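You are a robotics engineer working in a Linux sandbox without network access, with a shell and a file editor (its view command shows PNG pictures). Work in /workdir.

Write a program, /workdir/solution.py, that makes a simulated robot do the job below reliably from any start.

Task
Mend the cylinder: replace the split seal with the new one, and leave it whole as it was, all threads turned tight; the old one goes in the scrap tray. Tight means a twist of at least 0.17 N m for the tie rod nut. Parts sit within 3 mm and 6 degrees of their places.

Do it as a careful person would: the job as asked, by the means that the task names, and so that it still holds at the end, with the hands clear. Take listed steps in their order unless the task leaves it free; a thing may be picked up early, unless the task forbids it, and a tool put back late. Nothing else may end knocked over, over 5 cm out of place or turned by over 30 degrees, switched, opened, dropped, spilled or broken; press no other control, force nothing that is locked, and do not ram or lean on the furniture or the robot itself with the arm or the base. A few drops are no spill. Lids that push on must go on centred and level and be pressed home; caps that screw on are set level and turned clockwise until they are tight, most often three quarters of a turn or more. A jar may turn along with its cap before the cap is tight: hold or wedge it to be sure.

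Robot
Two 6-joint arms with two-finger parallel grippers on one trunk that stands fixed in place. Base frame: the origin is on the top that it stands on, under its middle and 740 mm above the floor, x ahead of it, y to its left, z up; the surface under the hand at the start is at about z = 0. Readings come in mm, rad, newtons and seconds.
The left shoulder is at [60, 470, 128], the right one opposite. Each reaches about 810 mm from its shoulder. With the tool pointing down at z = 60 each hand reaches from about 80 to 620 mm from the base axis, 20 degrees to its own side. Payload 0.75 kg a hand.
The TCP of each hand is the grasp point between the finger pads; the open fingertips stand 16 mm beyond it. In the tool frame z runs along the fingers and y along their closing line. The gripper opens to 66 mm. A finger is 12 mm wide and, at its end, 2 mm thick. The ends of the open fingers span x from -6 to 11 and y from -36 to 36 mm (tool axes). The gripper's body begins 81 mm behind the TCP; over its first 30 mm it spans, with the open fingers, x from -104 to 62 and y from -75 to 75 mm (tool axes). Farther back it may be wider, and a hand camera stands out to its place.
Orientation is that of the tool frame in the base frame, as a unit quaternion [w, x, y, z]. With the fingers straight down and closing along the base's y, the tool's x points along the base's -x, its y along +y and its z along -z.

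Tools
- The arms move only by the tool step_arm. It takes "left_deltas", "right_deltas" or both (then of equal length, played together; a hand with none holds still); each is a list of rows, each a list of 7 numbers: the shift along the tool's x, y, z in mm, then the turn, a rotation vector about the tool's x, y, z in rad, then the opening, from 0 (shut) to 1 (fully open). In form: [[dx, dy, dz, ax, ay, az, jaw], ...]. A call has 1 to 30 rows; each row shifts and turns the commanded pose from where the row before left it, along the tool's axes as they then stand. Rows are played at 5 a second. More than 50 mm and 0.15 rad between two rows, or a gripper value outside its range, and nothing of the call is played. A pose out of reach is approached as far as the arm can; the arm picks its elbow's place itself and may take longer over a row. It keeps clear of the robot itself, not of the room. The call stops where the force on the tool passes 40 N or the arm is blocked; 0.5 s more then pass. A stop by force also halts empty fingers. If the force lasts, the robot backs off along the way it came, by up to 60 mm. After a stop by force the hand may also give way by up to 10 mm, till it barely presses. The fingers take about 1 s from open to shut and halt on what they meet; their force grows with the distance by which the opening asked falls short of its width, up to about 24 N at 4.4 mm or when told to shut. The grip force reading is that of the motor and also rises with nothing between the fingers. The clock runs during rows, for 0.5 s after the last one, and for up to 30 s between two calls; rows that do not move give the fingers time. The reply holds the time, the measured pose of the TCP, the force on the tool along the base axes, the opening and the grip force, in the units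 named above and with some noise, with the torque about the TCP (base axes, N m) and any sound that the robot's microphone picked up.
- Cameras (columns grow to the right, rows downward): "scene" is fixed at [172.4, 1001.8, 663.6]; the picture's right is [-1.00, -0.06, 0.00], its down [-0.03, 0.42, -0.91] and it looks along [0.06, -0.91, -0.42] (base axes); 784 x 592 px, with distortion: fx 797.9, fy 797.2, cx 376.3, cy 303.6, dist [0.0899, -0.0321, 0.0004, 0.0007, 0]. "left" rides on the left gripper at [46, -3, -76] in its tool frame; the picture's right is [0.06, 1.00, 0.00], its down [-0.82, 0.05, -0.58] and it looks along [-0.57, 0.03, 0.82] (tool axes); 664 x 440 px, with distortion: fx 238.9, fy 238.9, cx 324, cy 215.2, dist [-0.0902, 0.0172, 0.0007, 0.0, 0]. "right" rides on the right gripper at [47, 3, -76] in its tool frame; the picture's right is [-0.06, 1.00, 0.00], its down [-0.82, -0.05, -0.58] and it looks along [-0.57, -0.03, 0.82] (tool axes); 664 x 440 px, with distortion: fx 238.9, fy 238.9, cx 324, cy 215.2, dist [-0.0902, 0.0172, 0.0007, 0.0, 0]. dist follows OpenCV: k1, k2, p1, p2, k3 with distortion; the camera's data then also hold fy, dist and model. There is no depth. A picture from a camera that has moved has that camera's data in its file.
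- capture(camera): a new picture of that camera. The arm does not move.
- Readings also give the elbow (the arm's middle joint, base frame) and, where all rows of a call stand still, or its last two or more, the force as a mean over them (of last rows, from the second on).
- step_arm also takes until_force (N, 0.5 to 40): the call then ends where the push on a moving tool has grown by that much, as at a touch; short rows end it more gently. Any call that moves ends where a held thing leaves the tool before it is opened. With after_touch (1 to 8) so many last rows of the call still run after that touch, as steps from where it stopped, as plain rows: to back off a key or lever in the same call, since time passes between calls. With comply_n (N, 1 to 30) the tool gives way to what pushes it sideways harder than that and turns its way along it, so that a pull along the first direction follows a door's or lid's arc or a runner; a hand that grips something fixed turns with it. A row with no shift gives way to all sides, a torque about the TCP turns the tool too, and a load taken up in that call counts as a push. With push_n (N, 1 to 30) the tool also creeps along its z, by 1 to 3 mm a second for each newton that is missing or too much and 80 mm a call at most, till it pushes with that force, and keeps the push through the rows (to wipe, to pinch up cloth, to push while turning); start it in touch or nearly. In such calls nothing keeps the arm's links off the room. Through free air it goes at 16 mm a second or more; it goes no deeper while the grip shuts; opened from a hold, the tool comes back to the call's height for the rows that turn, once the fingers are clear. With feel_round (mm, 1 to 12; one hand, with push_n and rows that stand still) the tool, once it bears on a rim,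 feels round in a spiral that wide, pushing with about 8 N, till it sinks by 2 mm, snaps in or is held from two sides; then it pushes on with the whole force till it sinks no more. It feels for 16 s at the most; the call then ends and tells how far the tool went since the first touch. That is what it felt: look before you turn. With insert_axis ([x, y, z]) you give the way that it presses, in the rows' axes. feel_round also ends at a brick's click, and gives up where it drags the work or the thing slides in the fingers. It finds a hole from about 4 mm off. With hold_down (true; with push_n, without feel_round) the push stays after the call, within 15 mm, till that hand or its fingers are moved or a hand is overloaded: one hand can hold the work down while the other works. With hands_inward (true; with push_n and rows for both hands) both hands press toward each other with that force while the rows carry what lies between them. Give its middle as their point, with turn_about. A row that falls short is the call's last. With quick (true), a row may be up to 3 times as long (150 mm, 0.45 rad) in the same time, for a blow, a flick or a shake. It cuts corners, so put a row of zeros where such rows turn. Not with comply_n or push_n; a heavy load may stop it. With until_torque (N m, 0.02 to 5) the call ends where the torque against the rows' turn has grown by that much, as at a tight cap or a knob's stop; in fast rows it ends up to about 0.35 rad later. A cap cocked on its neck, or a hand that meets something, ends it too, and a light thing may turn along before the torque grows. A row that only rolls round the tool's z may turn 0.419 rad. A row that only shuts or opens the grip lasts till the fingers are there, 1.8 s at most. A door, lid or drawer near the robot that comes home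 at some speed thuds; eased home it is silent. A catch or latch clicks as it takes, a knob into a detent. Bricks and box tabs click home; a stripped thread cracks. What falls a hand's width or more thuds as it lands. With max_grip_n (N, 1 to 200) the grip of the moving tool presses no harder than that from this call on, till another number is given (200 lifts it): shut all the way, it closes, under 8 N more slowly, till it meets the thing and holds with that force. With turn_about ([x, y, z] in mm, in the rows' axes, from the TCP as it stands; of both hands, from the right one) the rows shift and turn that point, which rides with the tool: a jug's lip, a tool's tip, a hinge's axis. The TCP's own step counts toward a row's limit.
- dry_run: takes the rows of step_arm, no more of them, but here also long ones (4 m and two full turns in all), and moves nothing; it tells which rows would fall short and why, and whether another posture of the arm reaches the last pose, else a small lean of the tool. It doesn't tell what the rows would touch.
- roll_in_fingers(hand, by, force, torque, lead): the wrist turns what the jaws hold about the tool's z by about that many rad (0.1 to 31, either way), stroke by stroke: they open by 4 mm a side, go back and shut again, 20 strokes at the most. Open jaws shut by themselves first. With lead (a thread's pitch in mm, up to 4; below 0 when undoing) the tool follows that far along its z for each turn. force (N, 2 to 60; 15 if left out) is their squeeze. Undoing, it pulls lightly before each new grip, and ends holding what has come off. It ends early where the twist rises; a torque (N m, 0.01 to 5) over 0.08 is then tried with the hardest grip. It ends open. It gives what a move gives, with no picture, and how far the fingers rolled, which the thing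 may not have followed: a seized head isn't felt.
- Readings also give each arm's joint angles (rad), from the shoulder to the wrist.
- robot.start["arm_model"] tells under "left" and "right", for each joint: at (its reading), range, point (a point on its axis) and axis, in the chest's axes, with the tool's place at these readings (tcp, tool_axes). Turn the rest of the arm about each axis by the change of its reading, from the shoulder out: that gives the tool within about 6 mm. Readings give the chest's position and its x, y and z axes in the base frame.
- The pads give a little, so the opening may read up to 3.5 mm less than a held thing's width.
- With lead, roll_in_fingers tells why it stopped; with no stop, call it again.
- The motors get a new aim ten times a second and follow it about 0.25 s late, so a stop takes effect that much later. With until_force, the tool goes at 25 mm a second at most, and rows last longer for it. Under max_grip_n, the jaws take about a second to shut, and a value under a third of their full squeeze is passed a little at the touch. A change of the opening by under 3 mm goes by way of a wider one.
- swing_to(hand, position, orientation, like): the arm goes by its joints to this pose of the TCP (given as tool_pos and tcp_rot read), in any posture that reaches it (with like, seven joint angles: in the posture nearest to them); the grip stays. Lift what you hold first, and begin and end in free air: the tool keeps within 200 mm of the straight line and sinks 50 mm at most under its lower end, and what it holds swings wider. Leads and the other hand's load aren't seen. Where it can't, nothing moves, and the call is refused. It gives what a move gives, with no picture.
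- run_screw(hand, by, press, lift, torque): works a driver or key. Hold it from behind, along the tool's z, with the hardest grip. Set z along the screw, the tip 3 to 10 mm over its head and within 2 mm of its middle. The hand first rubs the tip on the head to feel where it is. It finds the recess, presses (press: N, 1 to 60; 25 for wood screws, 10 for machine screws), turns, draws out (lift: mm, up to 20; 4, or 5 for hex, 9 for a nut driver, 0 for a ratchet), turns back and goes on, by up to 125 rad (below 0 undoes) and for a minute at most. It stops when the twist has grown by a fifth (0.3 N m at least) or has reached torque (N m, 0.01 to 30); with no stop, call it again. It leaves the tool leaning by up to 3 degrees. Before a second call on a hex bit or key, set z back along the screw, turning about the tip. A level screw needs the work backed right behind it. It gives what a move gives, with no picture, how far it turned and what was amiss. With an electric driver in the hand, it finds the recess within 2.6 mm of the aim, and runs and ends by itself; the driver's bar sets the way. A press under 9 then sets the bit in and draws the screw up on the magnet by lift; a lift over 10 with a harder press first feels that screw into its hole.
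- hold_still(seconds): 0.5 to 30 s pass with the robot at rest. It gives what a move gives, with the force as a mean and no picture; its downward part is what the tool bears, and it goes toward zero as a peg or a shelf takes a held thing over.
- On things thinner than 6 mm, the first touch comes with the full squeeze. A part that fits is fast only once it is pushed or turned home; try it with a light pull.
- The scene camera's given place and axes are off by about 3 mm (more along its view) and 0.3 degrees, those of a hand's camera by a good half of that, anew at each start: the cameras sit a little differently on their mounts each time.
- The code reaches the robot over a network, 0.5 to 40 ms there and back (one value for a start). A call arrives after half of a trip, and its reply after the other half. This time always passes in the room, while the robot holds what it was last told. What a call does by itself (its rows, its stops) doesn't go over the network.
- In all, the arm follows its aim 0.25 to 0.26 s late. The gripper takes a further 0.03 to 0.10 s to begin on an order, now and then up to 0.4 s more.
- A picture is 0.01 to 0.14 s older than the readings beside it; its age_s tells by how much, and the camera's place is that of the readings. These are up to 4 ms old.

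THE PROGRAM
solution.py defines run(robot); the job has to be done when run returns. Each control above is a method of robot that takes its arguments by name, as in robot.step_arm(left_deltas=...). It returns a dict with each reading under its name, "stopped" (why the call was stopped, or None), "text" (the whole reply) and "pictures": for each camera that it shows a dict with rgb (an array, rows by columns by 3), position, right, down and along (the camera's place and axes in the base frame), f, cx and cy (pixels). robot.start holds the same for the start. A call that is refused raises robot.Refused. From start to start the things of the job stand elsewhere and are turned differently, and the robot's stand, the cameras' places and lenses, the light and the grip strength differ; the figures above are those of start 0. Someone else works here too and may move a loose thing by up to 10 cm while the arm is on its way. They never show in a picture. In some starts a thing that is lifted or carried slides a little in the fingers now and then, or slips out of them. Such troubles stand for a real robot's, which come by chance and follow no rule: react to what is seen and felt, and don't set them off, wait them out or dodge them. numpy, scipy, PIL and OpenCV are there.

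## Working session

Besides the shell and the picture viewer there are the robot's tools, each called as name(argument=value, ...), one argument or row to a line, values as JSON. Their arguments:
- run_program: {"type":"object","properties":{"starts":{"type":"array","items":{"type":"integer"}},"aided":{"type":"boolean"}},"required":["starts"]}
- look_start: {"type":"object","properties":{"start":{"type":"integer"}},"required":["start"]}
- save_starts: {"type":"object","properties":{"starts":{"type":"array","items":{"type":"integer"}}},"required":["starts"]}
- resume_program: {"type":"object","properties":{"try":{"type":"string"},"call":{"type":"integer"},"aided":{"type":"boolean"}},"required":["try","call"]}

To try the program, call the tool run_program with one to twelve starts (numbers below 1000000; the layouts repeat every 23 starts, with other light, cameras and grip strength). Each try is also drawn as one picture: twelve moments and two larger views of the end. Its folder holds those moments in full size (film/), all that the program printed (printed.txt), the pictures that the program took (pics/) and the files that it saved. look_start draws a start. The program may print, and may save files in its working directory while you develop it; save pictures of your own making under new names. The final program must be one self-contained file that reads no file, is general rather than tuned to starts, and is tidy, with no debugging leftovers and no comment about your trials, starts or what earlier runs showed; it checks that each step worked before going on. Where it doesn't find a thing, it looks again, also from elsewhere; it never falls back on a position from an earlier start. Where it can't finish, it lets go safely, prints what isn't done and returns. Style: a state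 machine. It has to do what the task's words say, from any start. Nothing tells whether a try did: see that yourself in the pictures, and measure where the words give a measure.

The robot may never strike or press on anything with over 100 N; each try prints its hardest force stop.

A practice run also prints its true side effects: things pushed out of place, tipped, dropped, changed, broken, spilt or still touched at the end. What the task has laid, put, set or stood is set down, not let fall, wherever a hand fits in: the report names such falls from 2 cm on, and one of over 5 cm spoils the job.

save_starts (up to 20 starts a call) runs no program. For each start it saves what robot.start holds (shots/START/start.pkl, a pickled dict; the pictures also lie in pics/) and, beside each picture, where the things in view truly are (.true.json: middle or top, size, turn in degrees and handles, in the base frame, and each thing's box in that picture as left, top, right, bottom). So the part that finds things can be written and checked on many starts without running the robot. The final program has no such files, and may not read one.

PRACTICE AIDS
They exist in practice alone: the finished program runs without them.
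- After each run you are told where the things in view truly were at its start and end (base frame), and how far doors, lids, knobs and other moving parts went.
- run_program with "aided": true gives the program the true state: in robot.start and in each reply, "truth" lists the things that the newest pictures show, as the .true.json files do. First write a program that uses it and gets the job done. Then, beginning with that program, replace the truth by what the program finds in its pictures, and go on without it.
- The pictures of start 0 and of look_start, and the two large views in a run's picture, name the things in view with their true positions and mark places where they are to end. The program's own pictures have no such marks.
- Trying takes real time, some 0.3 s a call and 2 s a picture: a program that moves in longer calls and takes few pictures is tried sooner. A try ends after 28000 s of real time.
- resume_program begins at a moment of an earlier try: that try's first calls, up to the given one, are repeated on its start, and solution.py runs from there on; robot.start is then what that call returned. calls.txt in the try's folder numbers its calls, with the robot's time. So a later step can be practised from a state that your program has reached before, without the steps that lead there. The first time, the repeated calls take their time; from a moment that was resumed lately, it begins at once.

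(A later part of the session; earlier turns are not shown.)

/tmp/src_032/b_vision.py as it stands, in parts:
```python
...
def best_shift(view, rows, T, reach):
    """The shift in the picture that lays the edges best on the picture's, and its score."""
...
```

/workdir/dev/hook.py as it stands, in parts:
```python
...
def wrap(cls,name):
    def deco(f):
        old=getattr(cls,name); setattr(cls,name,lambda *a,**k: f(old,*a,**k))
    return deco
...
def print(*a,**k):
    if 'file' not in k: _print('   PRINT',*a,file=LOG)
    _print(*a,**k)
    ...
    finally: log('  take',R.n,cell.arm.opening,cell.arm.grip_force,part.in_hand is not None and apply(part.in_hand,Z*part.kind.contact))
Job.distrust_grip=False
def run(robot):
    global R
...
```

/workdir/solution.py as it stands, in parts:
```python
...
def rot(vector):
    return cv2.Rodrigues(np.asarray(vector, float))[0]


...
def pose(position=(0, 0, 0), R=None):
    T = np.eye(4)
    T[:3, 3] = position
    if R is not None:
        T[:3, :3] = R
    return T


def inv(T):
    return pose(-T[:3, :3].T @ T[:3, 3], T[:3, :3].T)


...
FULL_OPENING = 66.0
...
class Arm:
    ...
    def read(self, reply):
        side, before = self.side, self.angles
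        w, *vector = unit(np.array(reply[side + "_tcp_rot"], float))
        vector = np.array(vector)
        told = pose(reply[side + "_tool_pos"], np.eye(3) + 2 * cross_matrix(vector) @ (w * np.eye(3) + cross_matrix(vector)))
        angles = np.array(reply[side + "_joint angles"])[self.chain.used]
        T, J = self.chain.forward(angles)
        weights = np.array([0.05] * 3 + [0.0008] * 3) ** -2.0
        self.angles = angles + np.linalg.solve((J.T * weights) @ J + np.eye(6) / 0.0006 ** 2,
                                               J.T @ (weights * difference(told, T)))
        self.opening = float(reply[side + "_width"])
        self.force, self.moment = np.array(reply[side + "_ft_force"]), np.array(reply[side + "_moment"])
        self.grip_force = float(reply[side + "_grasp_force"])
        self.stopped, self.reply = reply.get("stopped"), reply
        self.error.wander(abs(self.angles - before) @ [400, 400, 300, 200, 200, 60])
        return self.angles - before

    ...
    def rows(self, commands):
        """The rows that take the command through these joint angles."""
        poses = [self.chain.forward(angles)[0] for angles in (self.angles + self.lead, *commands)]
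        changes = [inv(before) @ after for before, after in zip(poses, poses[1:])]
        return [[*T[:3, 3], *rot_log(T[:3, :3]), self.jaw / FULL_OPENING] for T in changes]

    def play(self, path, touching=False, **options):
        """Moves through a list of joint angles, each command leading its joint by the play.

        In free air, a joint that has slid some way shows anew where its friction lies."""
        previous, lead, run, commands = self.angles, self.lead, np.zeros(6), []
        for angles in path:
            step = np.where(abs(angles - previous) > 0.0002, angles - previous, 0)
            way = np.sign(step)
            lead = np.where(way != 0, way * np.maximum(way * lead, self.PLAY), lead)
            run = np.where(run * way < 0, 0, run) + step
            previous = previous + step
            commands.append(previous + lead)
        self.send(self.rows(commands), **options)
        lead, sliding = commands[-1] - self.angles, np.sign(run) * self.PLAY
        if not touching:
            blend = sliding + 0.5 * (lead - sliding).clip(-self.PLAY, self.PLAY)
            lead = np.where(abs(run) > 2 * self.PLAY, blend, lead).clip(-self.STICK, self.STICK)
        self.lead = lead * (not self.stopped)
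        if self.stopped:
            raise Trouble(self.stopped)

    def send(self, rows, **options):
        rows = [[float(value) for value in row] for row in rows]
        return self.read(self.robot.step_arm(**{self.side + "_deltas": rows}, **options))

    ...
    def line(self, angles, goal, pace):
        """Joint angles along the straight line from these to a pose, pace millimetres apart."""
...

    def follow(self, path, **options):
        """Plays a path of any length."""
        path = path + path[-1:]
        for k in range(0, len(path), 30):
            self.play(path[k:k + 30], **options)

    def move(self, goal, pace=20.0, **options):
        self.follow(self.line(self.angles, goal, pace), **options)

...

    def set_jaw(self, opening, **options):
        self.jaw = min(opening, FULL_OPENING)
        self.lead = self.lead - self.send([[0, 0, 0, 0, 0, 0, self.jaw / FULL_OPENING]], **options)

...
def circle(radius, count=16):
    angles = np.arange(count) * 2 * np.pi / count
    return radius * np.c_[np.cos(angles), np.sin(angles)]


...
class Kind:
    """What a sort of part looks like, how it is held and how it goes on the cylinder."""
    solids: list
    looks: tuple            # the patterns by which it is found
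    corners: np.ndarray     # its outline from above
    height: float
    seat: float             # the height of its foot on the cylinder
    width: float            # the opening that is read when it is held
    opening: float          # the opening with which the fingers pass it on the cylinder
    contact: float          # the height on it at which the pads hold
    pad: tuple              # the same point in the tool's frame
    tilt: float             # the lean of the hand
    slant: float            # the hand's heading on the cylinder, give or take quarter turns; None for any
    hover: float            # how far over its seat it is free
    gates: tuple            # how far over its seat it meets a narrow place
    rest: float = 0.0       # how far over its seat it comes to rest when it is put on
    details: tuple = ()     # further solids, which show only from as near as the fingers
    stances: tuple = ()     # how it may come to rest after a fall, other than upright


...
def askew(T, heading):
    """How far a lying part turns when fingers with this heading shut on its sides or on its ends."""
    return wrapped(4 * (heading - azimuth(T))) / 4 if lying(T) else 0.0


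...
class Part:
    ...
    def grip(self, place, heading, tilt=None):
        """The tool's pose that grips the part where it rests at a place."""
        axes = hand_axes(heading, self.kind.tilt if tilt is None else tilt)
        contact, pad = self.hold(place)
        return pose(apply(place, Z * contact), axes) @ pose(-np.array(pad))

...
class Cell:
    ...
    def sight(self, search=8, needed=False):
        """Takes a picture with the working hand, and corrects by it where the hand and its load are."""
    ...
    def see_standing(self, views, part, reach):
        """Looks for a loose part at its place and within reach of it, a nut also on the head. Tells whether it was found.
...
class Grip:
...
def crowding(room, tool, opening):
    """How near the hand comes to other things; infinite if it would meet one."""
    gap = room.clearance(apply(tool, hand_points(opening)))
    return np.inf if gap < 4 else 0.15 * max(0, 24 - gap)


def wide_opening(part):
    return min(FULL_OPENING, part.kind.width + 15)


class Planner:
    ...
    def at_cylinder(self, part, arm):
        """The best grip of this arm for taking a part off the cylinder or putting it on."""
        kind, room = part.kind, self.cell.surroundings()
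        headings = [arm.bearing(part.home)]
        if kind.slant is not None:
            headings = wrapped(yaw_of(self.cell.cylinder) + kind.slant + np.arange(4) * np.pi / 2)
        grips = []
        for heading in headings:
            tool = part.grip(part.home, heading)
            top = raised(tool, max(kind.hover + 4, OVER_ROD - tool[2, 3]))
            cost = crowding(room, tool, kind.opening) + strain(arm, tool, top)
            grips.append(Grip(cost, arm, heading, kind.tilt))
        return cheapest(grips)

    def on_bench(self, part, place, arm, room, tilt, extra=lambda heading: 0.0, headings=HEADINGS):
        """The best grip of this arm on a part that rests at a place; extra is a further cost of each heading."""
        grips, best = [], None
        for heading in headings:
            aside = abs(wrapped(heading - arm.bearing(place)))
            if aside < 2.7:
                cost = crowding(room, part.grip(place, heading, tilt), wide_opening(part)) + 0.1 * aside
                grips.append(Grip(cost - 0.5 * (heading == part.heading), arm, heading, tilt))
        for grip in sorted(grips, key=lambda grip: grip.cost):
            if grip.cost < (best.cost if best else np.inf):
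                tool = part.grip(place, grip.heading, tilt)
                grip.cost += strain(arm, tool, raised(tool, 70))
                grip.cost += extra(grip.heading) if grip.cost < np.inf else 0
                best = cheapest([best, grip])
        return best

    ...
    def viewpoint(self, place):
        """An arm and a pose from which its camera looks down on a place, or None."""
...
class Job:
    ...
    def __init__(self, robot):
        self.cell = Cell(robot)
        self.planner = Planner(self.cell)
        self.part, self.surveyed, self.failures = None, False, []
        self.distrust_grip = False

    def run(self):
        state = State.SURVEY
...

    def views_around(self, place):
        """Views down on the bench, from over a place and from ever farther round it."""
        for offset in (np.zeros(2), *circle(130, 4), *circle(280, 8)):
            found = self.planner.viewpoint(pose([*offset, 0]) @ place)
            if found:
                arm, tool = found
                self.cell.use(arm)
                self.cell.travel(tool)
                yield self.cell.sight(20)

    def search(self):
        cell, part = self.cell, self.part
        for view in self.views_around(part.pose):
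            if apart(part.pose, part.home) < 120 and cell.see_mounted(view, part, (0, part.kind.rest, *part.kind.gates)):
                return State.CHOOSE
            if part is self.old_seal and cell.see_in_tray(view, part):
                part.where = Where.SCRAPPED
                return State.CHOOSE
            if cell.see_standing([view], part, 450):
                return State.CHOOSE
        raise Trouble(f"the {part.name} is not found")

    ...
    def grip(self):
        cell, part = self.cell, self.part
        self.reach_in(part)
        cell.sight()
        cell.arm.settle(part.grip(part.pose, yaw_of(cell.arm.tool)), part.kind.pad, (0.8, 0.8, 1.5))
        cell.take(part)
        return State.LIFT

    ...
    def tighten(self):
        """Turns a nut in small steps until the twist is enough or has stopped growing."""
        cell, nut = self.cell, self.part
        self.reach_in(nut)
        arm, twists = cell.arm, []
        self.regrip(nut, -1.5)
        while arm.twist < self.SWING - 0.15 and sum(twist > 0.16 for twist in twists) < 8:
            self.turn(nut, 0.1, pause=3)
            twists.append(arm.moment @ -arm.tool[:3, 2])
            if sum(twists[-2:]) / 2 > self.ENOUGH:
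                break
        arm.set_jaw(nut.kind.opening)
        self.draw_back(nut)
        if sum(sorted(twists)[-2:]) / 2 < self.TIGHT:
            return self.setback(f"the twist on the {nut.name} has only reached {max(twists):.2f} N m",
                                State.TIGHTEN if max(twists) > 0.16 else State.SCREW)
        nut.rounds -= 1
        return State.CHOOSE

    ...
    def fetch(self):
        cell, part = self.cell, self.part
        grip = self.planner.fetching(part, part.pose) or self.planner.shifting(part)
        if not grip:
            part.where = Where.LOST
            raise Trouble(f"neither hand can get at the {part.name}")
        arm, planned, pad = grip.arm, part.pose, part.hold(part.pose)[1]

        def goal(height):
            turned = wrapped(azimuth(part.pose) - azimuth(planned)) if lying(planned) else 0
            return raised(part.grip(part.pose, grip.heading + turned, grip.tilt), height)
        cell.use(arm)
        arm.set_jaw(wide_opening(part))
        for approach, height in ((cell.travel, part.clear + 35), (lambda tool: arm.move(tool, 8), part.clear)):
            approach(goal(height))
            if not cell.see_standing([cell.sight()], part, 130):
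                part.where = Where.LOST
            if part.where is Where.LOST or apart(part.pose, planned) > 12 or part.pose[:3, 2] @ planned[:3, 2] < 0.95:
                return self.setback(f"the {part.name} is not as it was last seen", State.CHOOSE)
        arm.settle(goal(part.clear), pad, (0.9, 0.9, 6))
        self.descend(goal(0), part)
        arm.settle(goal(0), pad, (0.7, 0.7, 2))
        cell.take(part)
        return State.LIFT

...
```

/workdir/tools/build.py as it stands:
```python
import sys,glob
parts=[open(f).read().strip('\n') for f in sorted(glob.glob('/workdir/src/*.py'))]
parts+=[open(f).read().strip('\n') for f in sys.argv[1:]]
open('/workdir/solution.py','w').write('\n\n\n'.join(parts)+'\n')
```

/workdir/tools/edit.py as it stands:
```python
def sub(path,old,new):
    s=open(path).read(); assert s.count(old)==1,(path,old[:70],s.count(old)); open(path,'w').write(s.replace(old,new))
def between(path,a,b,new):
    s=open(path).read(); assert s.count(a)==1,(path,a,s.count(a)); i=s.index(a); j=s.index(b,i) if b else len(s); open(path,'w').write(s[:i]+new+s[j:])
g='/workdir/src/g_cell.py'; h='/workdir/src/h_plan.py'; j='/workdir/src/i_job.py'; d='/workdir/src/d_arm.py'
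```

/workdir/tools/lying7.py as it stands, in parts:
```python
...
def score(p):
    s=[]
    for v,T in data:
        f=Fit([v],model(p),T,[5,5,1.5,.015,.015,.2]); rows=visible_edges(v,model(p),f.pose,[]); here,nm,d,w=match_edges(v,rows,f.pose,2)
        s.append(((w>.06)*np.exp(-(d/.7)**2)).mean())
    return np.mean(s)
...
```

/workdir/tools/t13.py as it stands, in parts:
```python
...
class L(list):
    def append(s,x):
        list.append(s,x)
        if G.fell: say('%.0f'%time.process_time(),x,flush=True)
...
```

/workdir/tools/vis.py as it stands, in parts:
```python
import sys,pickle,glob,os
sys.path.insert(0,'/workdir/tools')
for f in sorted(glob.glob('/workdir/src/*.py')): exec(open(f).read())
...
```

```bash
cd /workdir; cat src/b_vision.py
```

```text
# --------------------------------------------------------------------------------------
# Pictures, and solids whose outlines are fitted to them
# --------------------------------------------------------------------------------------

DARK, BLUE, YELLOW, ANY = range(4)      # how a solid differs from what lies beyond its edge


class View:
    """A picture with its lens, the camera's reported pose and its colour gradients."""

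    def __init__(self, picture):
        self.rgb = np.asarray(picture["rgb"])
        self.height, self.width = self.rgb.shape[:2]
        self.focal = np.array([picture["f"], picture.get("fy", picture["f"])], float)
        self.centre = np.array([picture["cx"], picture["cy"]], float)
        self.dist = np.asarray(picture.get("dist", np.zeros(5)), float)
        axes = np.column_stack([picture["right"], picture["down"], picture["along"]])
        self.reported = pose(picture["position"], nearest_rotation(axes))
        self.camera = self.reported
        self.hidden = np.zeros((self.height, self.width), np.uint8)
        smooth = cv2.GaussianBlur(self.rgb.astype(np.float32), (0, 0), 0.7)
        red, green, blue = cv2.split(smooth)
        self.grey = (red + green + blue) / 3
        level = cv2.GaussianBlur(self.grey, (0, 0), 4) + 25
        layers = cv2.merge([self.grey, blue - red, green - (red + blue) / 2])
        self.slopes = [cv2.Sobel(layers, cv2.CV_32F, *d, scale=1 / 8) / level[..., None]
                       for d in ((1, 0), (0, 1))]

    def pixels(self, points):
        """Pixels of points given in the camera's frame."""
        flat = points[..., :2] / np.maximum(points[..., 2:], 1e-3)
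        x, y = flat[..., 0], flat[..., 1]
        k1, k2, p1, p2, k3 = self.dist
        rr = np.minimum(x * x + y * y, 9)
        radial = 1 + rr * (k1 + rr * (k2 + rr * k3))
        bent = np.stack([x * radial + 2 * p1 * x * y + p2 * (rr + 2 * x * x),
                         y * radial + p1 * (rr + 2 * y * y) + 2 * p2 * x * y], -1)
        return bent * self.focal + self.centre

    def project(self, points):
        return self.pixels(apply(inv(self.camera), points))

    def rays(self, pixels):
        matrix = np.array([[self.focal[0], 0, self.centre[0]], [0, self.focal[1], self.centre[1]], [0, 0, 1]])
        flat = cv2.undistortPointsIter(np.asarray(pixels, float).reshape(-1, 1, 2), matrix, self.dist,
                                       None, None, (cv2.TERM_CRITERIA_COUNT, 20, 0)).reshape(-1, 2)
        return unit(np.c_[flat, np.ones(len(flat))]) @ self.camera[:3, :3].T

    def on_level(self, pixels, z):
        """Where the rays through these pixels meet the level plane at height z."""
        rays, eye = self.rays(pixels), self.camera[:3, 3]
        return eye + rays * ((z - eye[2]) / np.minimum(rays[:, 2], -1e-3))[:, None]

    def shows(self, pixels, border=3):
        u, v = np.round(pixels).astype(int).T
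        inside = (u >= border) & (v >= border) & (u < self.width - border) & (v < self.height - border)
        return inside & (self.hidden[v.clip(0, self.height - 1), u.clip(0, self.width - 1)] == 0)

    def edge_strength(self, pixels, normals, kinds):
        """How well the picture at pixels[i, j] shows an edge of kinds[i] that faces along normals[i]."""
        grid = np.ascontiguousarray(pixels, np.float32)
        du, dv = (cv2.remap(s, grid, None, cv2.INTER_LINEAR) for s in self.slopes)
        across = du * normals[:, 0, None, None] + dv * normals[:, 1, None, None]
        along = dv * normals[:, 0, None, None] - du * normals[:, 1, None, None]
        kinds = kinds[:, None]

        def by_kind(slope):
            return np.select([kinds == DARK, kinds == BLUE, kinds == YELLOW],
                             [slope[..., 0], -slope[..., 1], slope[..., 1]], np.linalg.norm(slope, axis=-1))
        return np.maximum(by_kind(across) - 0.7 * abs(by_kind(along)), 0)


def edge_points(points, tangents, outward, kind):
    """Rows of: point, tangent, a direction that leads off the solid, kind."""
    points = np.asarray(points, float).reshape(-1, 3)
    rows = np.empty((len(points), 10))
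    rows[:, :3], rows[:, 3:6], rows[:, 6:9], rows[:, 9] = points, tangents, outward, kind
    return rows


def line_points(a, b, spacing, outward, kind):
    a, b = np.asarray(a, float), np.asarray(b, float)
    count = max(1, int(np.linalg.norm(b - a) / spacing))
    return edge_points(a + np.outer((np.arange(count) + 0.5) / count, b - a), unit(b - a), outward, kind)


def slab(eye, ways, normal, offset, enter, leave):
    """Narrows the stretches (enter, leave) of the rays eye + t ways to the side normal . x <= offset."""
    rate = ways @ normal
    t = (offset - eye @ normal) / np.where(abs(rate) < 1e-9, 1e-9, rate)
    return np.where(rate < 0, np.maximum(enter, t), enter), np.where(rate >= 0, np.minimum(leave, t), leave)


class Round:
    """An upright cylinder, perhaps bored. edges: t(op rim), b(ottom rim), s(ides), c(reases), h(ole)."""

    def __init__(self, radius, low, high, kind=ANY, edges="tbs", at=(0, 0), bore=0):
        self.radius, self.low, self.high, self.kind, self.edges = radius, low, high, kind, edges
        self.at, self.bore = np.array([*at, 0.0]), bore

    def outline(self, eye, spacing):
        eye = eye - self.at
        rows = [np.empty((0, 10))]
        count = int(np.clip(2 * np.pi * self.radius / spacing, 12, 90))
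        angles = np.arange(count) * 2 * np.pi / count
        radial = np.c_[np.cos(angles), np.sin(angles), np.zeros(count)]
        around = np.cross(Z, radial)
        facing = radial @ eye > self.radius
        for letter, z, up in (("t", self.high, 1), ("b", self.low, -1)):
            if letter in self.edges:
                cap_seen = up * (eye[2] - z) > 0
                ring = edge_points(radial * self.radius + z * Z, around, radial + up * Z, self.kind)
                rows.append(ring[facing != cap_seen])
                if "c" in self.edges and cap_seen:
                    ring[:, 9] = ANY
                    rows.append(ring[facing])
        if "h" in self.edges and eye[2] > self.high:
            rows.append(edge_points(radial * self.bore + self.high * Z, around, -radial, ANY))
        reach = np.hypot(*eye[:2])
        if "s" in self.edges and reach > self.radius:
            for sign in (-1, 1):
                side = rot(Z * sign * np.arccos(self.radius / reach)) @ np.array([*eye[:2] / reach, 0])
                foot = side * self.radius
                rows.append(line_points(foot + self.low * Z, foot + self.high * Z, spacing, side, self.kind))
        rows = np.vstack(rows)
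        rows[:, :3] += self.at
        return rows

    def crossing(self, eye, ways):
        eye = eye - self.at
        a, b = np.maximum((ways[:, :2] ** 2).sum(1), 1e-12), ways[:, :2] @ eye[:2]

        def within(radius):
            root = np.sqrt(np.maximum(b * b - a * (eye[:2] @ eye[:2] - radius ** 2), 0))
            return (-b - root) / a, (-b + root) / a
        enter, leave = within(self.radius)
        enter, leave = slab(eye, ways, Z, self.high, enter, leave)
        enter, leave = slab(eye, ways, -Z, -self.low, enter, leave)
        if self.bore:
            first, last = within(self.bore)
            enter = np.where((first <= enter) & (enter < last), last, enter)
        return enter, leave


class Prism:
    """An upright prism over a convex polygon (anticlockwise). edges as for Round."""

    def __init__(self, corners, low, high, kind=ANY, edges="tbs"):
        self.corners = np.c_[np.asarray(corners, float), np.zeros(len(corners))]
        self.low, self.high, self.kind, self.edges = low, high, kind, edges
        self.normals = unit(np.cross(np.roll(self.corners, -1, 0) - self.corners, Z))

    def outline(self, eye, spacing):
        rows = [np.empty((0, 10))]
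        facing = ((eye - self.corners) * self.normals).sum(1) > 0
        for i, (a, b) in enumerate(zip(self.corners, np.roll(self.corners, -1, 0))):
            for letter, z, up in (("t", self.high, 1), ("b", self.low, -1)):
                cap_seen = up * (eye[2] - z) > 0
                crease = facing[i] and cap_seen
                if letter in self.edges and (facing[i] != cap_seen or crease and "c" in self.edges):
                    rows.append(line_points(a + z * Z, b + z * Z, spacing, self.normals[i] + up * Z,
                                            ANY if crease else self.kind))
            if "s" in self.edges and facing[i] != facing[i - 1]:
                rows.append(line_points(a + self.low * Z, a + self.high * Z, spacing,
                                        self.normals[i] + self.normals[i - 1], self.kind))
        return np.vstack(rows)

    def crossing(self, eye, ways):
        span = slab(eye, ways, Z, self.high, np.full(len(ways), -1e9), np.full(len(ways), 1e9))
        span = slab(eye, ways, -Z, -self.low, *span)
        for corner, normal in zip(self.corners, self.normals):
            span = slab(eye, ways, normal, corner @ normal, *span)
        return span


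class Placed:
    """A solid that stands at a pose within a larger body."""

    def __init__(self, solid, T):
        self.solid, self.T, self.back = solid, T, inv(T)

    def outline(self, eye, spacing):
        rows, R = self.solid.outline(apply(self.back, eye), spacing), self.T[:3, :3]
        return np.c_[apply(self.T, rows[:, :3]), rows[:, 3:6] @ R.T, rows[:, 6:9] @ R.T, rows[:, 9]]

    def crossing(self, eye, ways):
        return self.solid.crossing(apply(self.back, eye), ways @ self.T[:3, :3])


class Silhouette:
    """Solids of one colour, of which only the common outline shows."""

    def __init__(self, solids):
        self.solids = solids

    def outline(self, eye, spacing):
        rows = np.vstack([solid.outline(eye, spacing) for solid in self.solids])
        beyond = eye + 2 * (rows[:, :3] + 0.3 * rows[:, 6:9] - eye)
        return rows[~covered(eye, beyond, [(self.solids, np.eye(4))])]

    def crossing(self, eye, ways):
        return self.solids[0].crossing(eye, ways)


def placed(solids, T):
    return [Placed(solid, T) for solid in solids]


def covered(eye, points, bodies):
    """Which points lie behind one of the bodies, each a pair of solids and pose."""
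    hidden = np.zeros(len(points), bool)
    lengths = np.linalg.norm(points - eye, axis=1)
    for solids, T in bodies:
        local_eye, ways = apply(inv(T), eye), unit(points - eye) @ T[:3, :3]
        for solid in solids:
            enter, leave = solid.crossing(local_eye, ways)
            hidden |= np.minimum(leave, lengths) - np.maximum(enter, 0) > 0.6
    return hidden


def visible_edges(view, solids, T, others):
    """The edge points of a body that the view shows, as rows in the frame of its pose T."""
    eye = view.camera[:3, 3]
    local_eye = apply(inv(T), eye)
    spacing = np.linalg.norm(local_eye) * 3.0 / view.focal[0]
    rows = np.vstack([solid.outline(local_eye, spacing) for solid in solids])
    points = apply(T, rows[:, :3])
    in_camera = apply(inv(view.camera), points)
    keep = (in_camera[:, 2] > 15) & view.shows(view.pixels(in_camera))
    rows, points = rows[keep], points[keep]
    return rows[~covered(eye, points, [(solids, T), *others])]


def edge_pixels(view, rows, T):
    """Pixels of edge points, and the edges' outward normals in the picture."""
    to_camera = inv(view.camera) @ T
    here, ahead, outside = (view.pixels(apply(to_camera, rows[:, :3] + offset))
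                            for offset in (0, 0.2 * rows[:, 3:6], 0.2 * rows[:, 6:9]))
    normals = unit(ahead - here)[:, ::-1] * [1, -1]
    return here, normals * np.where(((outside - here) * normals).sum(1) < 0, -1, 1)[:, None]


def saturate(strength):
    return strength / (strength + 0.05)


def best_shift(view, rows, T, reach):
    """The shift in the picture that lays the edges best on the picture's, and its score."""
    rows = rows[::max(1, len(rows) // 250)]
    here, normals = edge_pixels(view, rows, T)
    steps = np.arange(-reach, reach + 0.1, 1.5)
    shifts = np.stack(np.meshgrid(steps, steps), -1).reshape(-1, 2)
    scores = saturate(view.edge_strength(here[:, None] + shifts, normals, rows[:, 9])).mean(0)
    scores *= 1 - 0.15 * (shifts ** 2).sum(1) / reach ** 2
    return shifts[scores.argmax()], scores.max()


def match_edges(view, rows, T, reach):
    """For each edge point: its pixel, its normal, the distance to the picture's edge and a weight."""
    here, normals = edge_pixels(view, rows, T)
    offsets = np.arange(-reach - 0.5, reach + 0.6, 0.5)
    line = here[:, None] + normals[:, None] * offsets[:, None]
    sideways = normals[:, None, ::-1] * [1, -1]
    profile = sum(view.edge_strength(line + k * sideways, normals, rows[:, 9]) for k in (-1, 0, 1)) / 3
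    middle = profile[:, 1:-1]
    peaks = (middle >= profile[:, :-2]) & (middle > profile[:, 2:])
    merit = peaks * np.sqrt(middle) * np.exp(-0.8 * (offsets[1:-1] / reach) ** 2)
    index, best = np.arange(len(rows)), merit.argmax(1) + 1
    before, peak, after = (profile[index, best + k] for k in (-1, 0, 1))
    distance = offsets[best] + 0.25 * ((before - after) / np.minimum(before - 2 * peak + after, -1e-9)).clip(-1, 1)
    return here, normals, distance, (merit.max(1) > 0) * saturate(peak) ** 2


def pixel_jacobian(view, rows, T, here):
    """How the points' pixels move with a nudge of T."""
    to_camera = inv(view.camera)
    sizes = np.array([0.1] * 3 + [0.001] * 3)
    return np.stack([(view.pixels(apply(to_camera @ nudged(T, step), rows[:, :3])) - here) / size
                     for step, size in zip(np.diag(sizes), sizes)], -1)


class Fit:
    """The pose of a body as its outline in one or more views tells it.

    guess and spread (three lengths and three angles, or their covariance) say what is known before;
    the search reaches as many pixels from the guess. support is the share of the outline that the pictures confirm."""

    def __init__(self, views, solids, guess, spread, others=(), search=0, start=None):
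        self.views, self.solids, self.others = views, solids, others
        spread = np.asarray(spread, float)
        self.guess, self.prior = guess, np.linalg.inv(spread if spread.ndim == 2 else np.diag(spread ** 2))
        self.pose = guess if start is None else start
        self.support, self.count, self.information = 0.0, 0, self.prior
        if search:
            self.shift(search)
        for reach in (5, 4, 3, 2, 2):
            self.refine(reach)

    def advance(self, J, residuals, weights):
        information = (J.T * weights) @ J + self.prior
        pull = J.T @ (weights * residuals) + self.prior @ difference(self.guess, self.pose)
        return np.linalg.solve(information, pull), information

    def shift(self, reach):
        view = self.views[-1]
        rows = visible_edges(view, self.solids, self.pose, self.others)
        if len(rows) >= 8:
            shift, _ = best_shift(view, rows, self.pose, reach)
            J = pixel_jacobian(view, rows, self.pose, edge_pixels(view, rows, self.pose)[0]).reshape(-1, 6)
            step, _ = self.advance(J, np.tile(shift, len(rows)), np.full(len(J), 4 / len(rows)))
            self.pose = nudged(self.pose, step)

    def refine(self, reach):
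        parts = []
        for view in self.views:
            rows = visible_edges(view, self.solids, self.pose, self.others)
            if len(rows):
                here, normals, distance, weight = match_edges(view, rows, self.pose, reach)
                J = (pixel_jacobian(view, rows, self.pose, here) * normals[..., None]).sum(1)
                parts.append(np.c_[J, distance, weight])
        if not parts:
            self.support, self.count = 0.0, 0
            return
        parts = np.vstack(parts)
        J, distance, weight = parts[:, :6], parts[:, 6], parts[:, 7]
        step = np.zeros(6)
        for scale in np.linspace(0.5, 0.25, 5) * reach:
            trust = weight / (1 + ((distance - J @ step) / scale) ** 2) ** 1.5
            step, self.information = self.advance(J, distance, trust)
        self.pose = nudged(self.pose, step)
        self.count = len(parts)
        self.support = float(np.mean((abs(distance - J @ step) < 1.0) & (weight > 0.06)))

    @property
    def doubt(self):
        return np.sqrt(np.diag(np.linalg.inv(self.information)))
```

```bash
cd /workdir; cat > /tmp/e1.py <<'E'
import sys; sys.path.insert(0,'/workdir/tools')
from edit import *
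b='/workdir/src/b_vision.py'
# tightening: stop when the pads walk off the tight nut
sub(j,'''        """Turns a nut in small steps until the twist is enough or has stopped growing."""''',
      '''        """Turns a nut in small steps until the twist is enough or has stopped growing, or the pads skid off it."""''')
sub(j,'''            if sum(twists[-2:]) / 2 > self.ENOUGH:
''','''            if sum(twists[-2:]) / 2 > self.ENOUGH or arm.opening < nut.kind.width - 1.6:
''')
# each further search goes wider
sub(j,'''    def views_around(self, place):
        """Views down on the bench, from over a place and from ever farther round it."""
        for offset in (np.zeros(2), *circle(130, 4), *circle(280, 8)):
            found = self.planner.viewpoint(pose([*offset, 0]) @ place)
''','''    def views_around(self, place):
        """Views down on the bench, from over a place and from ever farther round it; others after each failure."""
        for offset in (np.zeros(2), *circle(130, 4), *circle(280, 8)):
            found = self.planner.viewpoint(pose(self.spread * rot(Z * self.vain_searches) @ [*offset, 0]) @ place)
''')
sub(j,'''    def views_around(self, place):''','''    @property
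    def spread(self):
        """How much wider than the first one a search goes."""
        return 1 + 0.25 * (self.vain_searches % 4)

    def views_around(self, place):''')
sub(j,'''                yield self.cell.sight(20)
''','''                yield self.cell.sight(20)
        self.vain_searches += 1
''')
sub(j,'''if cell.see_standing([view], part, 450):''','''if cell.see_standing([view], part, 450 * self.spread):''')
sub(j,'''        self.distrust_grip = False

    def run(self):''','''        self.distrust_grip, self.vain_searches = False, 0

    def run(self):''')
# narrow opening as a last resort
sub(h,'''    tilt: float
''','''    tilt: float
    opening: float
''')
sub(h,'''Grip(cost, arm, heading, kind.tilt))''','''Grip(cost, arm, heading, kind.tilt, kind.opening))''')
sub(h,'''        """The best grip of this arm on a part that rests at a place; extra is a further cost of each heading."""
''','''        """The best grip of this arm on a part that rests at a place; extra is a further cost of each heading.

        The fingers open wide, unless there is no room for that."""
''')
sub(h,'''                cost = crowding(room, part.grip(place, heading, tilt), wide_opening(part)) + 0.1 * aside
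                grips.append(Grip(cost - 0.5 * (heading == part.heading), arm, heading, tilt))
''','''                tool, opening = part.grip(place, heading, tilt), wide_opening(part)
                cost = crowding(room, tool, opening)
                if cost == np.inf:
                    opening = part.kind.opening + part.kind.height * abs(askew(place, heading))
                    cost = crowding(room, tool, opening) + 5
                cost += 0.1 * aside - 0.5 * (heading == part.heading)
                grips.append(Grip(cost, arm, heading, tilt, opening))
''')
sub(j,'''        arm.set_jaw(wide_opening(part))
        for approach''','''        arm.set_jaw(grip.opening)
        for approach''')
# unused things
sub(b,'''
    @property
    def doubt(self):
        return np.sqrt(np.diag(np.linalg.inv(self.information)))''','')
sub(b,''', others=(), search=0, start=None):''',''', others=(), search=0):''')
sub(b,'''        self.pose = guess if start is None else start
        self.support, self.count, self.information = 0.0, 0, self.prior
''','''        self.pose, self.support, self.count, self.information = guess, 0.0, 0, self.prior
''')
sub(b,'''on the picture's, and its score."""''','''on the picture's."""''')
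sub(b,'''    return shifts[scores.argmax()], scores.max()''','''    return shifts[scores.argmax()]''')
sub(b,'''shift, _ = best_shift(''','''shift = best_shift(''')
sub(d,'''        self.grip_force = float(reply[side + "_grasp_force"])
        self.stopped, self.reply = reply.get("stopped"), reply
''','''        self.stopped = reply.get("stopped")
''')
sub(d,'''    def set_jaw(self, opening, **options):''','''    def set_jaw(self, opening):''')
sub(d,'''self.jaw / FULL_OPENING]], **options)''','''self.jaw / FULL_OPENING]])''')
sub(d,'''    def play(self, path, touching=False, **options):''','''    def play(self, path, touching=False):''')
sub(d,'''self.send(self.rows(commands), **options)''','''self.send(self.rows(commands))''')
sub(d,'''    def follow(self, path, **options):''','''    def follow(self, path, touching=False):''')
sub(d,'''self.play(path[k:k + 30], **options)''','''self.play(path[k:k + 30], touching)''')
sub(d,'''    def move(self, goal, pace=20.0, **options):
        self.follow(self.line(self.angles, goal, pace), **options)''','''    def move(self, goal, pace, touching=False):
        self.follow(self.line(self.angles, goal, pace), touching)''')
k='/workdir/dev/hook.py'
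sub(k,'''Job.distrust_grip=False
''','''@wrap(Arm,'read')
def _(old,arm,reply):
    arm.grip_force=float(reply[arm.side+'_grasp_force']); return old(arm,reply)
Job.distrust_grip=False; Job.vain_searches=0
''')
E
python3 /tmp/e1.py; python3 tools/build.py; grep -n "\.move(" solution.py | grep -v "touching=\|, [0-9]*)$\|pace" ; grep -n "Fit(\[" solution.py | wc -l; grep -n "Fit(" solution.py | wc -l; python3 - <<'E'
import re,collections
s=open('/workdir/solution.py').read()
c=collections.Counter(re.findall(r'[A-Za-z_]\w*',re.sub(r'""".*?"""|#[^\n]*','',s,flags=re.S)))
names=set(re.findall(r'(?:def|class) (\w+)',s))|set(re.findall(r'\b[A-Z][A-Z_]+\b',s))|set(re.findall(r'self\.(\w+)',s))
print([n for n in names if c[n]<2])
print([(i+1,len(l)) for i,l in enumerate(s.split('\n')) if len(l)>120])
E
```

```text
2144:        for approach, height in ((cell.travel, part.clear + 35), (lambda tool: arm.move(tool, 8), part.clear)):
8
8
['put_back', 'fetch', 'tighten', 'lift', 'give_up', 'MORPH_CLOSE', 'TERM_CRITERIA_COUNT', 'recover', 'screw', 'survey', 'finish', 'unscrew', 'choose']
[(618, 125), (1153, 121), (1341, 121), (1404, 125), (1408, 123), (1410, 123), (1411, 125), (1451, 122), (1712, 121), (1831, 125), (1854, 121)]
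```

```bash
cd /workdir; grep -ln "Fit(" tools/*.py dev/*.py; cat tools/regress.py; awk 'length>120{print FILENAME": "FNR": "$0}' src/*.py
```

```text
tools/cal1.py
tools/cal2.py
tools/cal3.py
tools/heldfit.py
tools/lying3.py
tools/lying4.py
tools/lying7.py
tools/nutfit2.py
tools/t10.py
tools/t8.py
tools/t9.py
dev/hook.py
dev/r2.py
dev/x1.py
"""Replays the bench looks (PARK, FETCH) and mounted looks of finished runs through the present code; prints the odd ones."""
import sys; from replay import *
import io,contextlib
tot=bad=0
for run in sys.argv[1:]:
    L=open(f'/workdir/runs/{run}/log.txt').read().split('\n'); st=None; job=None
    for k,l in enumerate(L):
        if l.startswith('=='): w=l.split(); st=(w[1],int(w[w.index('call')+1])); job=None
        m=re.match(r'  sight (\d+)',l)
        if not m or not st or st[0]=='SURVEY': continue
        nxt=next((x for x in L[k+1:k+3] if not x.startswith('  move')),'')
        what='s' if nxt.startswith('  standing') else 'm' if nxt.startswith('  mounted') else None
        if not what: continue
        if job is None: job,_=undump(f'/workdir/runs/{run}/state{st[1]}.pkl')
        c=job.cell; p=job.part; v,tool,C,parts,truth=load(run,int(m.group(1))); c.held=None
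        for q,(nm,wh,T) in zip(c.parts,parts): q.where=Where[wh]; q.pose=T
        was='True' in nxt.split('[')[0]; FITS.clear()
        if what=='s': ok=c.see_standing([v],p,{'PARK':60,'FETCH':130}.get(st[0],450))
        else: ok=c.see_mounted(v,p,(0,p.kind.rest,*p.kind.gates) if st[0]=='SEARCH' else (0,THREAD/2,THREAD) if p.kind is NUT_KIND else (p.rise,))
        mid=p.middle[:3,3]+getattr(c,'shift',0); tr=truth_of(p,truth,mid); tot+=1
        err=np.array(tr['centre'])-mid if tr else np.zeros(3)
        if p.kind is HEAD_KIND: err[:2]=max(0,np.hypot(*err[:2])-6)
        if ok!=was or ok and (abs(err).max()>4.5 or (tr and abs(np.degrees(lean_of(p.pose))-tr['tilt'])>30)):
            bad+=1; print(run,m.group(1),st[0],what,p.name,ok,'was',was,err.round(),'lean %.0f'%np.degrees(lean_of(p.pose)),tr and tr['tilt'],sorted([round(f.support,2) for f in FITS if f.count>15])[-3:],flush=True)
print('total',tot,'odd',bad)
src/d_arm.py: 133:         told = pose(reply[side + "_tool_pos"], np.eye(3) + 2 * cross_matrix(vector) @ (w * np.eye(3) + cross_matrix(vector)))
src/g_cell.py: 134:             tilt = next(t for t in tilts if LEAN_BACK - 0.25 < t < LEAN_ON + 0.25).clip(LEAN_BACK - 0.05, LEAN_ON + 0.03)
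src/g_cell.py: 322:         """Gives up the held part as lost. A nut may land on its top, and is taken to have until it is seen otherwise."""
src/g_cell.py: 385:                           for T in (raised(self.cylinder, ROD_SEAT), self.load @ pose(Z * (ROD_SEAT - self.held.kind.seat))))
src/g_cell.py: 389:         """Looks for a part on the cylinder: at about these heights over its seat, or cocked. Tells whether it is there."""
src/g_cell.py: 391:         guesses = [raised(part.home, rise) for rise in rises] + [part.home @ T for T in part.kind.stances if not fallen(T)]
src/g_cell.py: 392:         fit = max((Fit([view], part.kind.solids, guess, [1, 1, 3, 0.02, 0.02, 0.03], others, search=6) for guess in guesses),
src/g_cell.py: 432:         """Looks for a loose part at its place and within reach of it, a nut also on the head. Tells whether it was found.
src/h_plan.py: 196:                     if (not to_fetch or grip and grip.cost < to_fetch) and self.cell.route(arm.angles, raised(tool, 25)):
src/i_job.py: 102:         self.old_seal, self.new_seal = Part("split seal", OLD_SEAL_KIND, cylinder), Part("new seal", NEW_SEAL_KIND, cylinder)
src/i_job.py: 125:             if apart(part.pose, part.home) < 120 and cell.see_mounted(view, part, (0, part.kind.rest, *part.kind.gates)):
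```

```bash
cd /workdir; cat tools/mock.py; cat dev/check.py
```

```text
"""Kinematic mock: runs the state machine from survey checkpoints without vision or physics."""
import sys,glob,pickle,gzip,time,os
os.environ['OMP_NUM_THREADS']=os.environ['OPENBLAS_NUM_THREADS']='1'
for f in sorted(glob.glob('/workdir/src/*.py')): exec(compile(open(f).read(),f,'exec'))
cv2.setNumThreads(1)
np.set_printoptions(suppress=True,linewidth=200,precision=2)
class Rb:
    class Refused(Exception): pass
class U(pickle.Unpickler):
    def persistent_load(s,k): return Rb if k=='robot' else eval(k)
    def find_class(s,m,n): return globals()[n] if n in ('Job','Cell','Planner','Part','Arm','Chain','PoseError','Room') else super().find_class(m,n)
def undump(name): return U(gzip.open(name,'rb')).load()
class G: job=None; rng=None; mover=0; notes=[]; worst=99; paths=[]; out=[]
def links(arm,q):
    c=arm.chain; T=np.eye(4); P=[]
    for axis,point,turn in zip(c.axes,c.points,q-c.rest):
        P.append(apply(T,point)); R=rot(axis*turn); T=T@pose(point-R@point,R)
    return np.array(P)
def play(s,path,touching=False,**o):
    room=G.job.cell.room(); room.heights[:90,:120]=0; room.heights[:90,240:]=0
    for q in path[::3]:
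        P=links(s,q); pts=np.linspace(P[2],P[4],12)-Z*35; g=room.clearance(pts)-30
        if g<G.worst: G.worst=g; G.where=(s.side,s.tool_at(q)[:3,3].round(),G.state)
        G.elbow=min(G.elbow,q[2])
    s.angles=path[-1]
Arm.play=play; Arm.relax=lambda s,g=None:None
def set_jaw(s,w,**o):
    s.jaw=min(w,66); s.opening=s.jaw if w else G.job.part.kind.width
Arm.set_jaw=set_jaw
def roll(s,a,pause=0,**o):
    s.angles=s.angles+np.r_[0,0,0,0,0,a*s.sense]; s.stopped=None; s.moment=np.array([0,0,.32])
    if o.get('until_torque') and G.job.part.rise<1.2: s.stopped='torque'
    return abs(a)
Arm.roll=roll
def settle(s,goal,*a,**k): s.angles=s.angles_for(goal,s.angles); return True
Arm.settle=settle
Cell.sight=lambda s,*a,**k:None
Cell.tray_is_there=lambda *a:True; Cell.see_in_tray=lambda *a:True
def see_mounted(s,v,p,rises):
    p.pose=raised(p.home,p.rise*(p.rise>2.5)); return True
Cell.see_mounted=see_mounted; Cell.rod_follows=lambda *a:False; Job.distrust_grip=False; Part.rounds=0
def see_standing(s,views,part,reach):
    part.where=Where.ON_BENCH
    if G.state=='FETCH' and G.mover and G.rng.random()<.25:
        G.mover-=1; room=s.room(part); r=np.linalg.norm(part.kind.corners,axis=1).max()
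        for _ in range(50):
            T=pose([*(unit(G.rng.normal(size=2))*G.rng.uniform(40,100)),0])@part.pose
            if room.clearance(T[None,:3,3])>r+12 and T[0,3]>40: part.pose=T; G.out.append(f'moved {part.name} {T[:2,3].round()}'); break
    if G.state=='FETCH' and part.kind is NUT_KIND and G.fall and part.name not in G.fell:
        G.fell.add(part.name); room=s.room(part)
        for _ in range(200):
            T=pose([*(unit(G.rng.normal(size=2))*G.rng.uniform(10,60)),0])@part.pose if G.fall==1 else pose([*(unit(G.rng.normal(size=2))*G.rng.uniform(50,140)),0])@s.cylinder
            if room.clearance(T[None,:3,3]+Z*15)>13 and T[0,3]>40:
                part.pose=part.at_rest(pose(T[:3,3],rot(Z*G.rng.uniform(0,6.3))@rot(Y*G.rng.choice([1.57,1.57,1.57,3.1,0]))),s.ground(T)); G.out.append(f'FELL {part.name} {(part.middle[:3,3]-s.cylinder[:3,3]).round()} lean {lean_of(part.pose):.1f} az {np.degrees(azimuth(part.pose)):.0f}'); break
    return True
Cell.see_standing=see_standing
_step=Job.step
def step(job,state):
    G.state=state.name; new=_step(job,state); c=job.cell
    if state.name in ('PARK','SCRAP','FETCH','GRIP','FIT') and (G.verbose or job.part.kind.tilt>.5 and not G.fall or job.part.name in G.fell): G.out.append(f'{state.name} {job.part.name} {c.arm.side[0]} {c.arm.tool[:2,3].round()} h{np.degrees(yaw_of(c.arm.tool)):.0f} t{np.pi-lean_of(c.arm.tool):.1f}'+(f' q{c.arm.angles}' if G.verbose else ''))
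    G.steps+=1; return new
Job.step=step
def print(*a): G.notes.append(' '.join(map(str,a)))
import builtins; say=builtins.print
def load(k):
    job=undump(glob.glob(f'/workdir/runs/018_start{k}/surveyed.pkl')[0] if k!=0 else '/workdir/runs/017_start0/state17.pkl')[0]
    f=job.cell.fixtures; f.heights[f.mask(column(circle(62),0))]=0; f.lean_back()
    for h in (*MAST_HULLS,*(apply(job.cell.cylinder,h) for h in FIXED_HULLS)): f.add(h)
    return job
def trial(k,seed=None,verbose=False,mover=0,fall=0):
    G.fall=fall; G.fell=set()
    job=G.job=load(k); G.rng=rng=np.random.default_rng(seed); G.notes=[]; G.out=[]; G.worst=99; G.where=None; G.elbow=9; G.steps=0; G.verbose=verbose; G.mover=mover; c=job.cell
    fresh=Job.__new__(Job); G.state='SURVEY'
    if seed:
        job.new_seal.where=Where.SCRAPPED; c.tray=None; room=c.room()
        while True:
            a=rng.uniform(-2.2,-.9); T=pose(c.cylinder[:3,3]+rng.uniform(140,300)*np.array([np.cos(a),np.sin(a),0]),rot(Z*rng.uniform(0,3.14)))
            if room.clearance(apply(T,np.mgrid[-66:67:11,-56:57:14,0:1].reshape(3,-1).T))>6: break
        c.tray=T; room=c.room()
        while True:
            a=rng.uniform(0,6.28); T=pose(c.cylinder[:3,3]+rng.uniform(100,200)*np.array([np.cos(a),np.sin(a),0]))
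            if room.clearance(T[None,:3,3])>36 and T[0,3]>50: break
        job.new_seal.pose=T; job.new_seal.where=Where.ON_BENCH
    head=f'{k}/{seed} cyl {c.cylinder[:2,3].round()} tray {c.tray[:2,3].round()} seal {job.new_seal.pose[:2,3].round()}'
    t=time.process_time()
    job.planner.reserve(job.old_seal,job.new_seal); state=State.CHOOSE
    for _ in range(job.STEPS):
        state=job.step(state)
        if state is State.DONE: break
    G.notes=[n for n in G.notes if 'last seen' not in n]; ok=len(G.notes)==1 and G.notes[0].startswith('The cyl')
    say('OK ' if ok else 'BAD',head,'steps',G.steps,'link %.0f'%G.worst,G.where if G.worst<15 else '','elbow %.2f'%G.elbow,'cpu %.0f'%(time.process_time()-t),flush=True)
    if not ok: say('   ',[n[:90] for n in G.notes[:2]+G.notes[-1:]])
    if verbose: say('\n'.join(G.out))
    elif not ok or G.steps>82: say('   ','; '.join(G.out[:40]))
    return job
def draw(job,name,extra=()):
    r=job.cell.room(); im=cv2.applyColorMap(np.uint8(np.sqrt(r.heights/440)*255),cv2.COLORMAP_JET); im[r.heights==0]=255
    for p in extra:
        i,j=r.cells(p).T; im[i.clip(0,219),j.clip(0,359)]=0
    return cv2.putText(im[::-1,::-1].copy(),name,(5,15),0,.5,(255,255,255))
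ALL=[0,*range(24,35)]
if __name__=='__main__':
    for a in sys.argv[1:]:
        k,*s=a.split('/'); v=k.endswith('v'); trial(int(k.rstrip('v')),int(s[0]) if s else None,v,int(s[1]) if len(s)>1 else 0,int(s[2]) if len(s)>2 else 0)
def finish(job):
    cell=job.cell
    if job.pending(): log('PENDING',[(p.name,t.name) for p,t in job.pending()]); return State.DONE
    for nut in job.nuts:
        job.part=nut; job.reach_in(nut); arm=cell.arm
        def yaw():
            L=[t for t in arm.reply['truth'] if 'tie rod nut' in t['name'] and 'centre' in t]
            t=min(L,key=lambda t:np.linalg.norm(np.array(t['centre'][:2])-nut.home[:2,3])); return t['yaw']
        y0=yaw(); job.regrip(nut,-1.0); out=[f'{y0} grip {yaw()}']
        for k in range(12):
            job.turn(nut,0.04,pause=6); out.append('%.2f:%d'%(arm.moment@-arm.tool[:3,2],wrapped(np.radians(y0-yaw()))*57.3+.01))
            if wrapped(np.radians(y0-yaw()))>0.045: break
        arm.set_jaw(nut.kind.opening); log('CHECK',nut.name,*out,'after',yaw()); job.draw_back(nut)
    return State.DONE
Job.finish=finish
```

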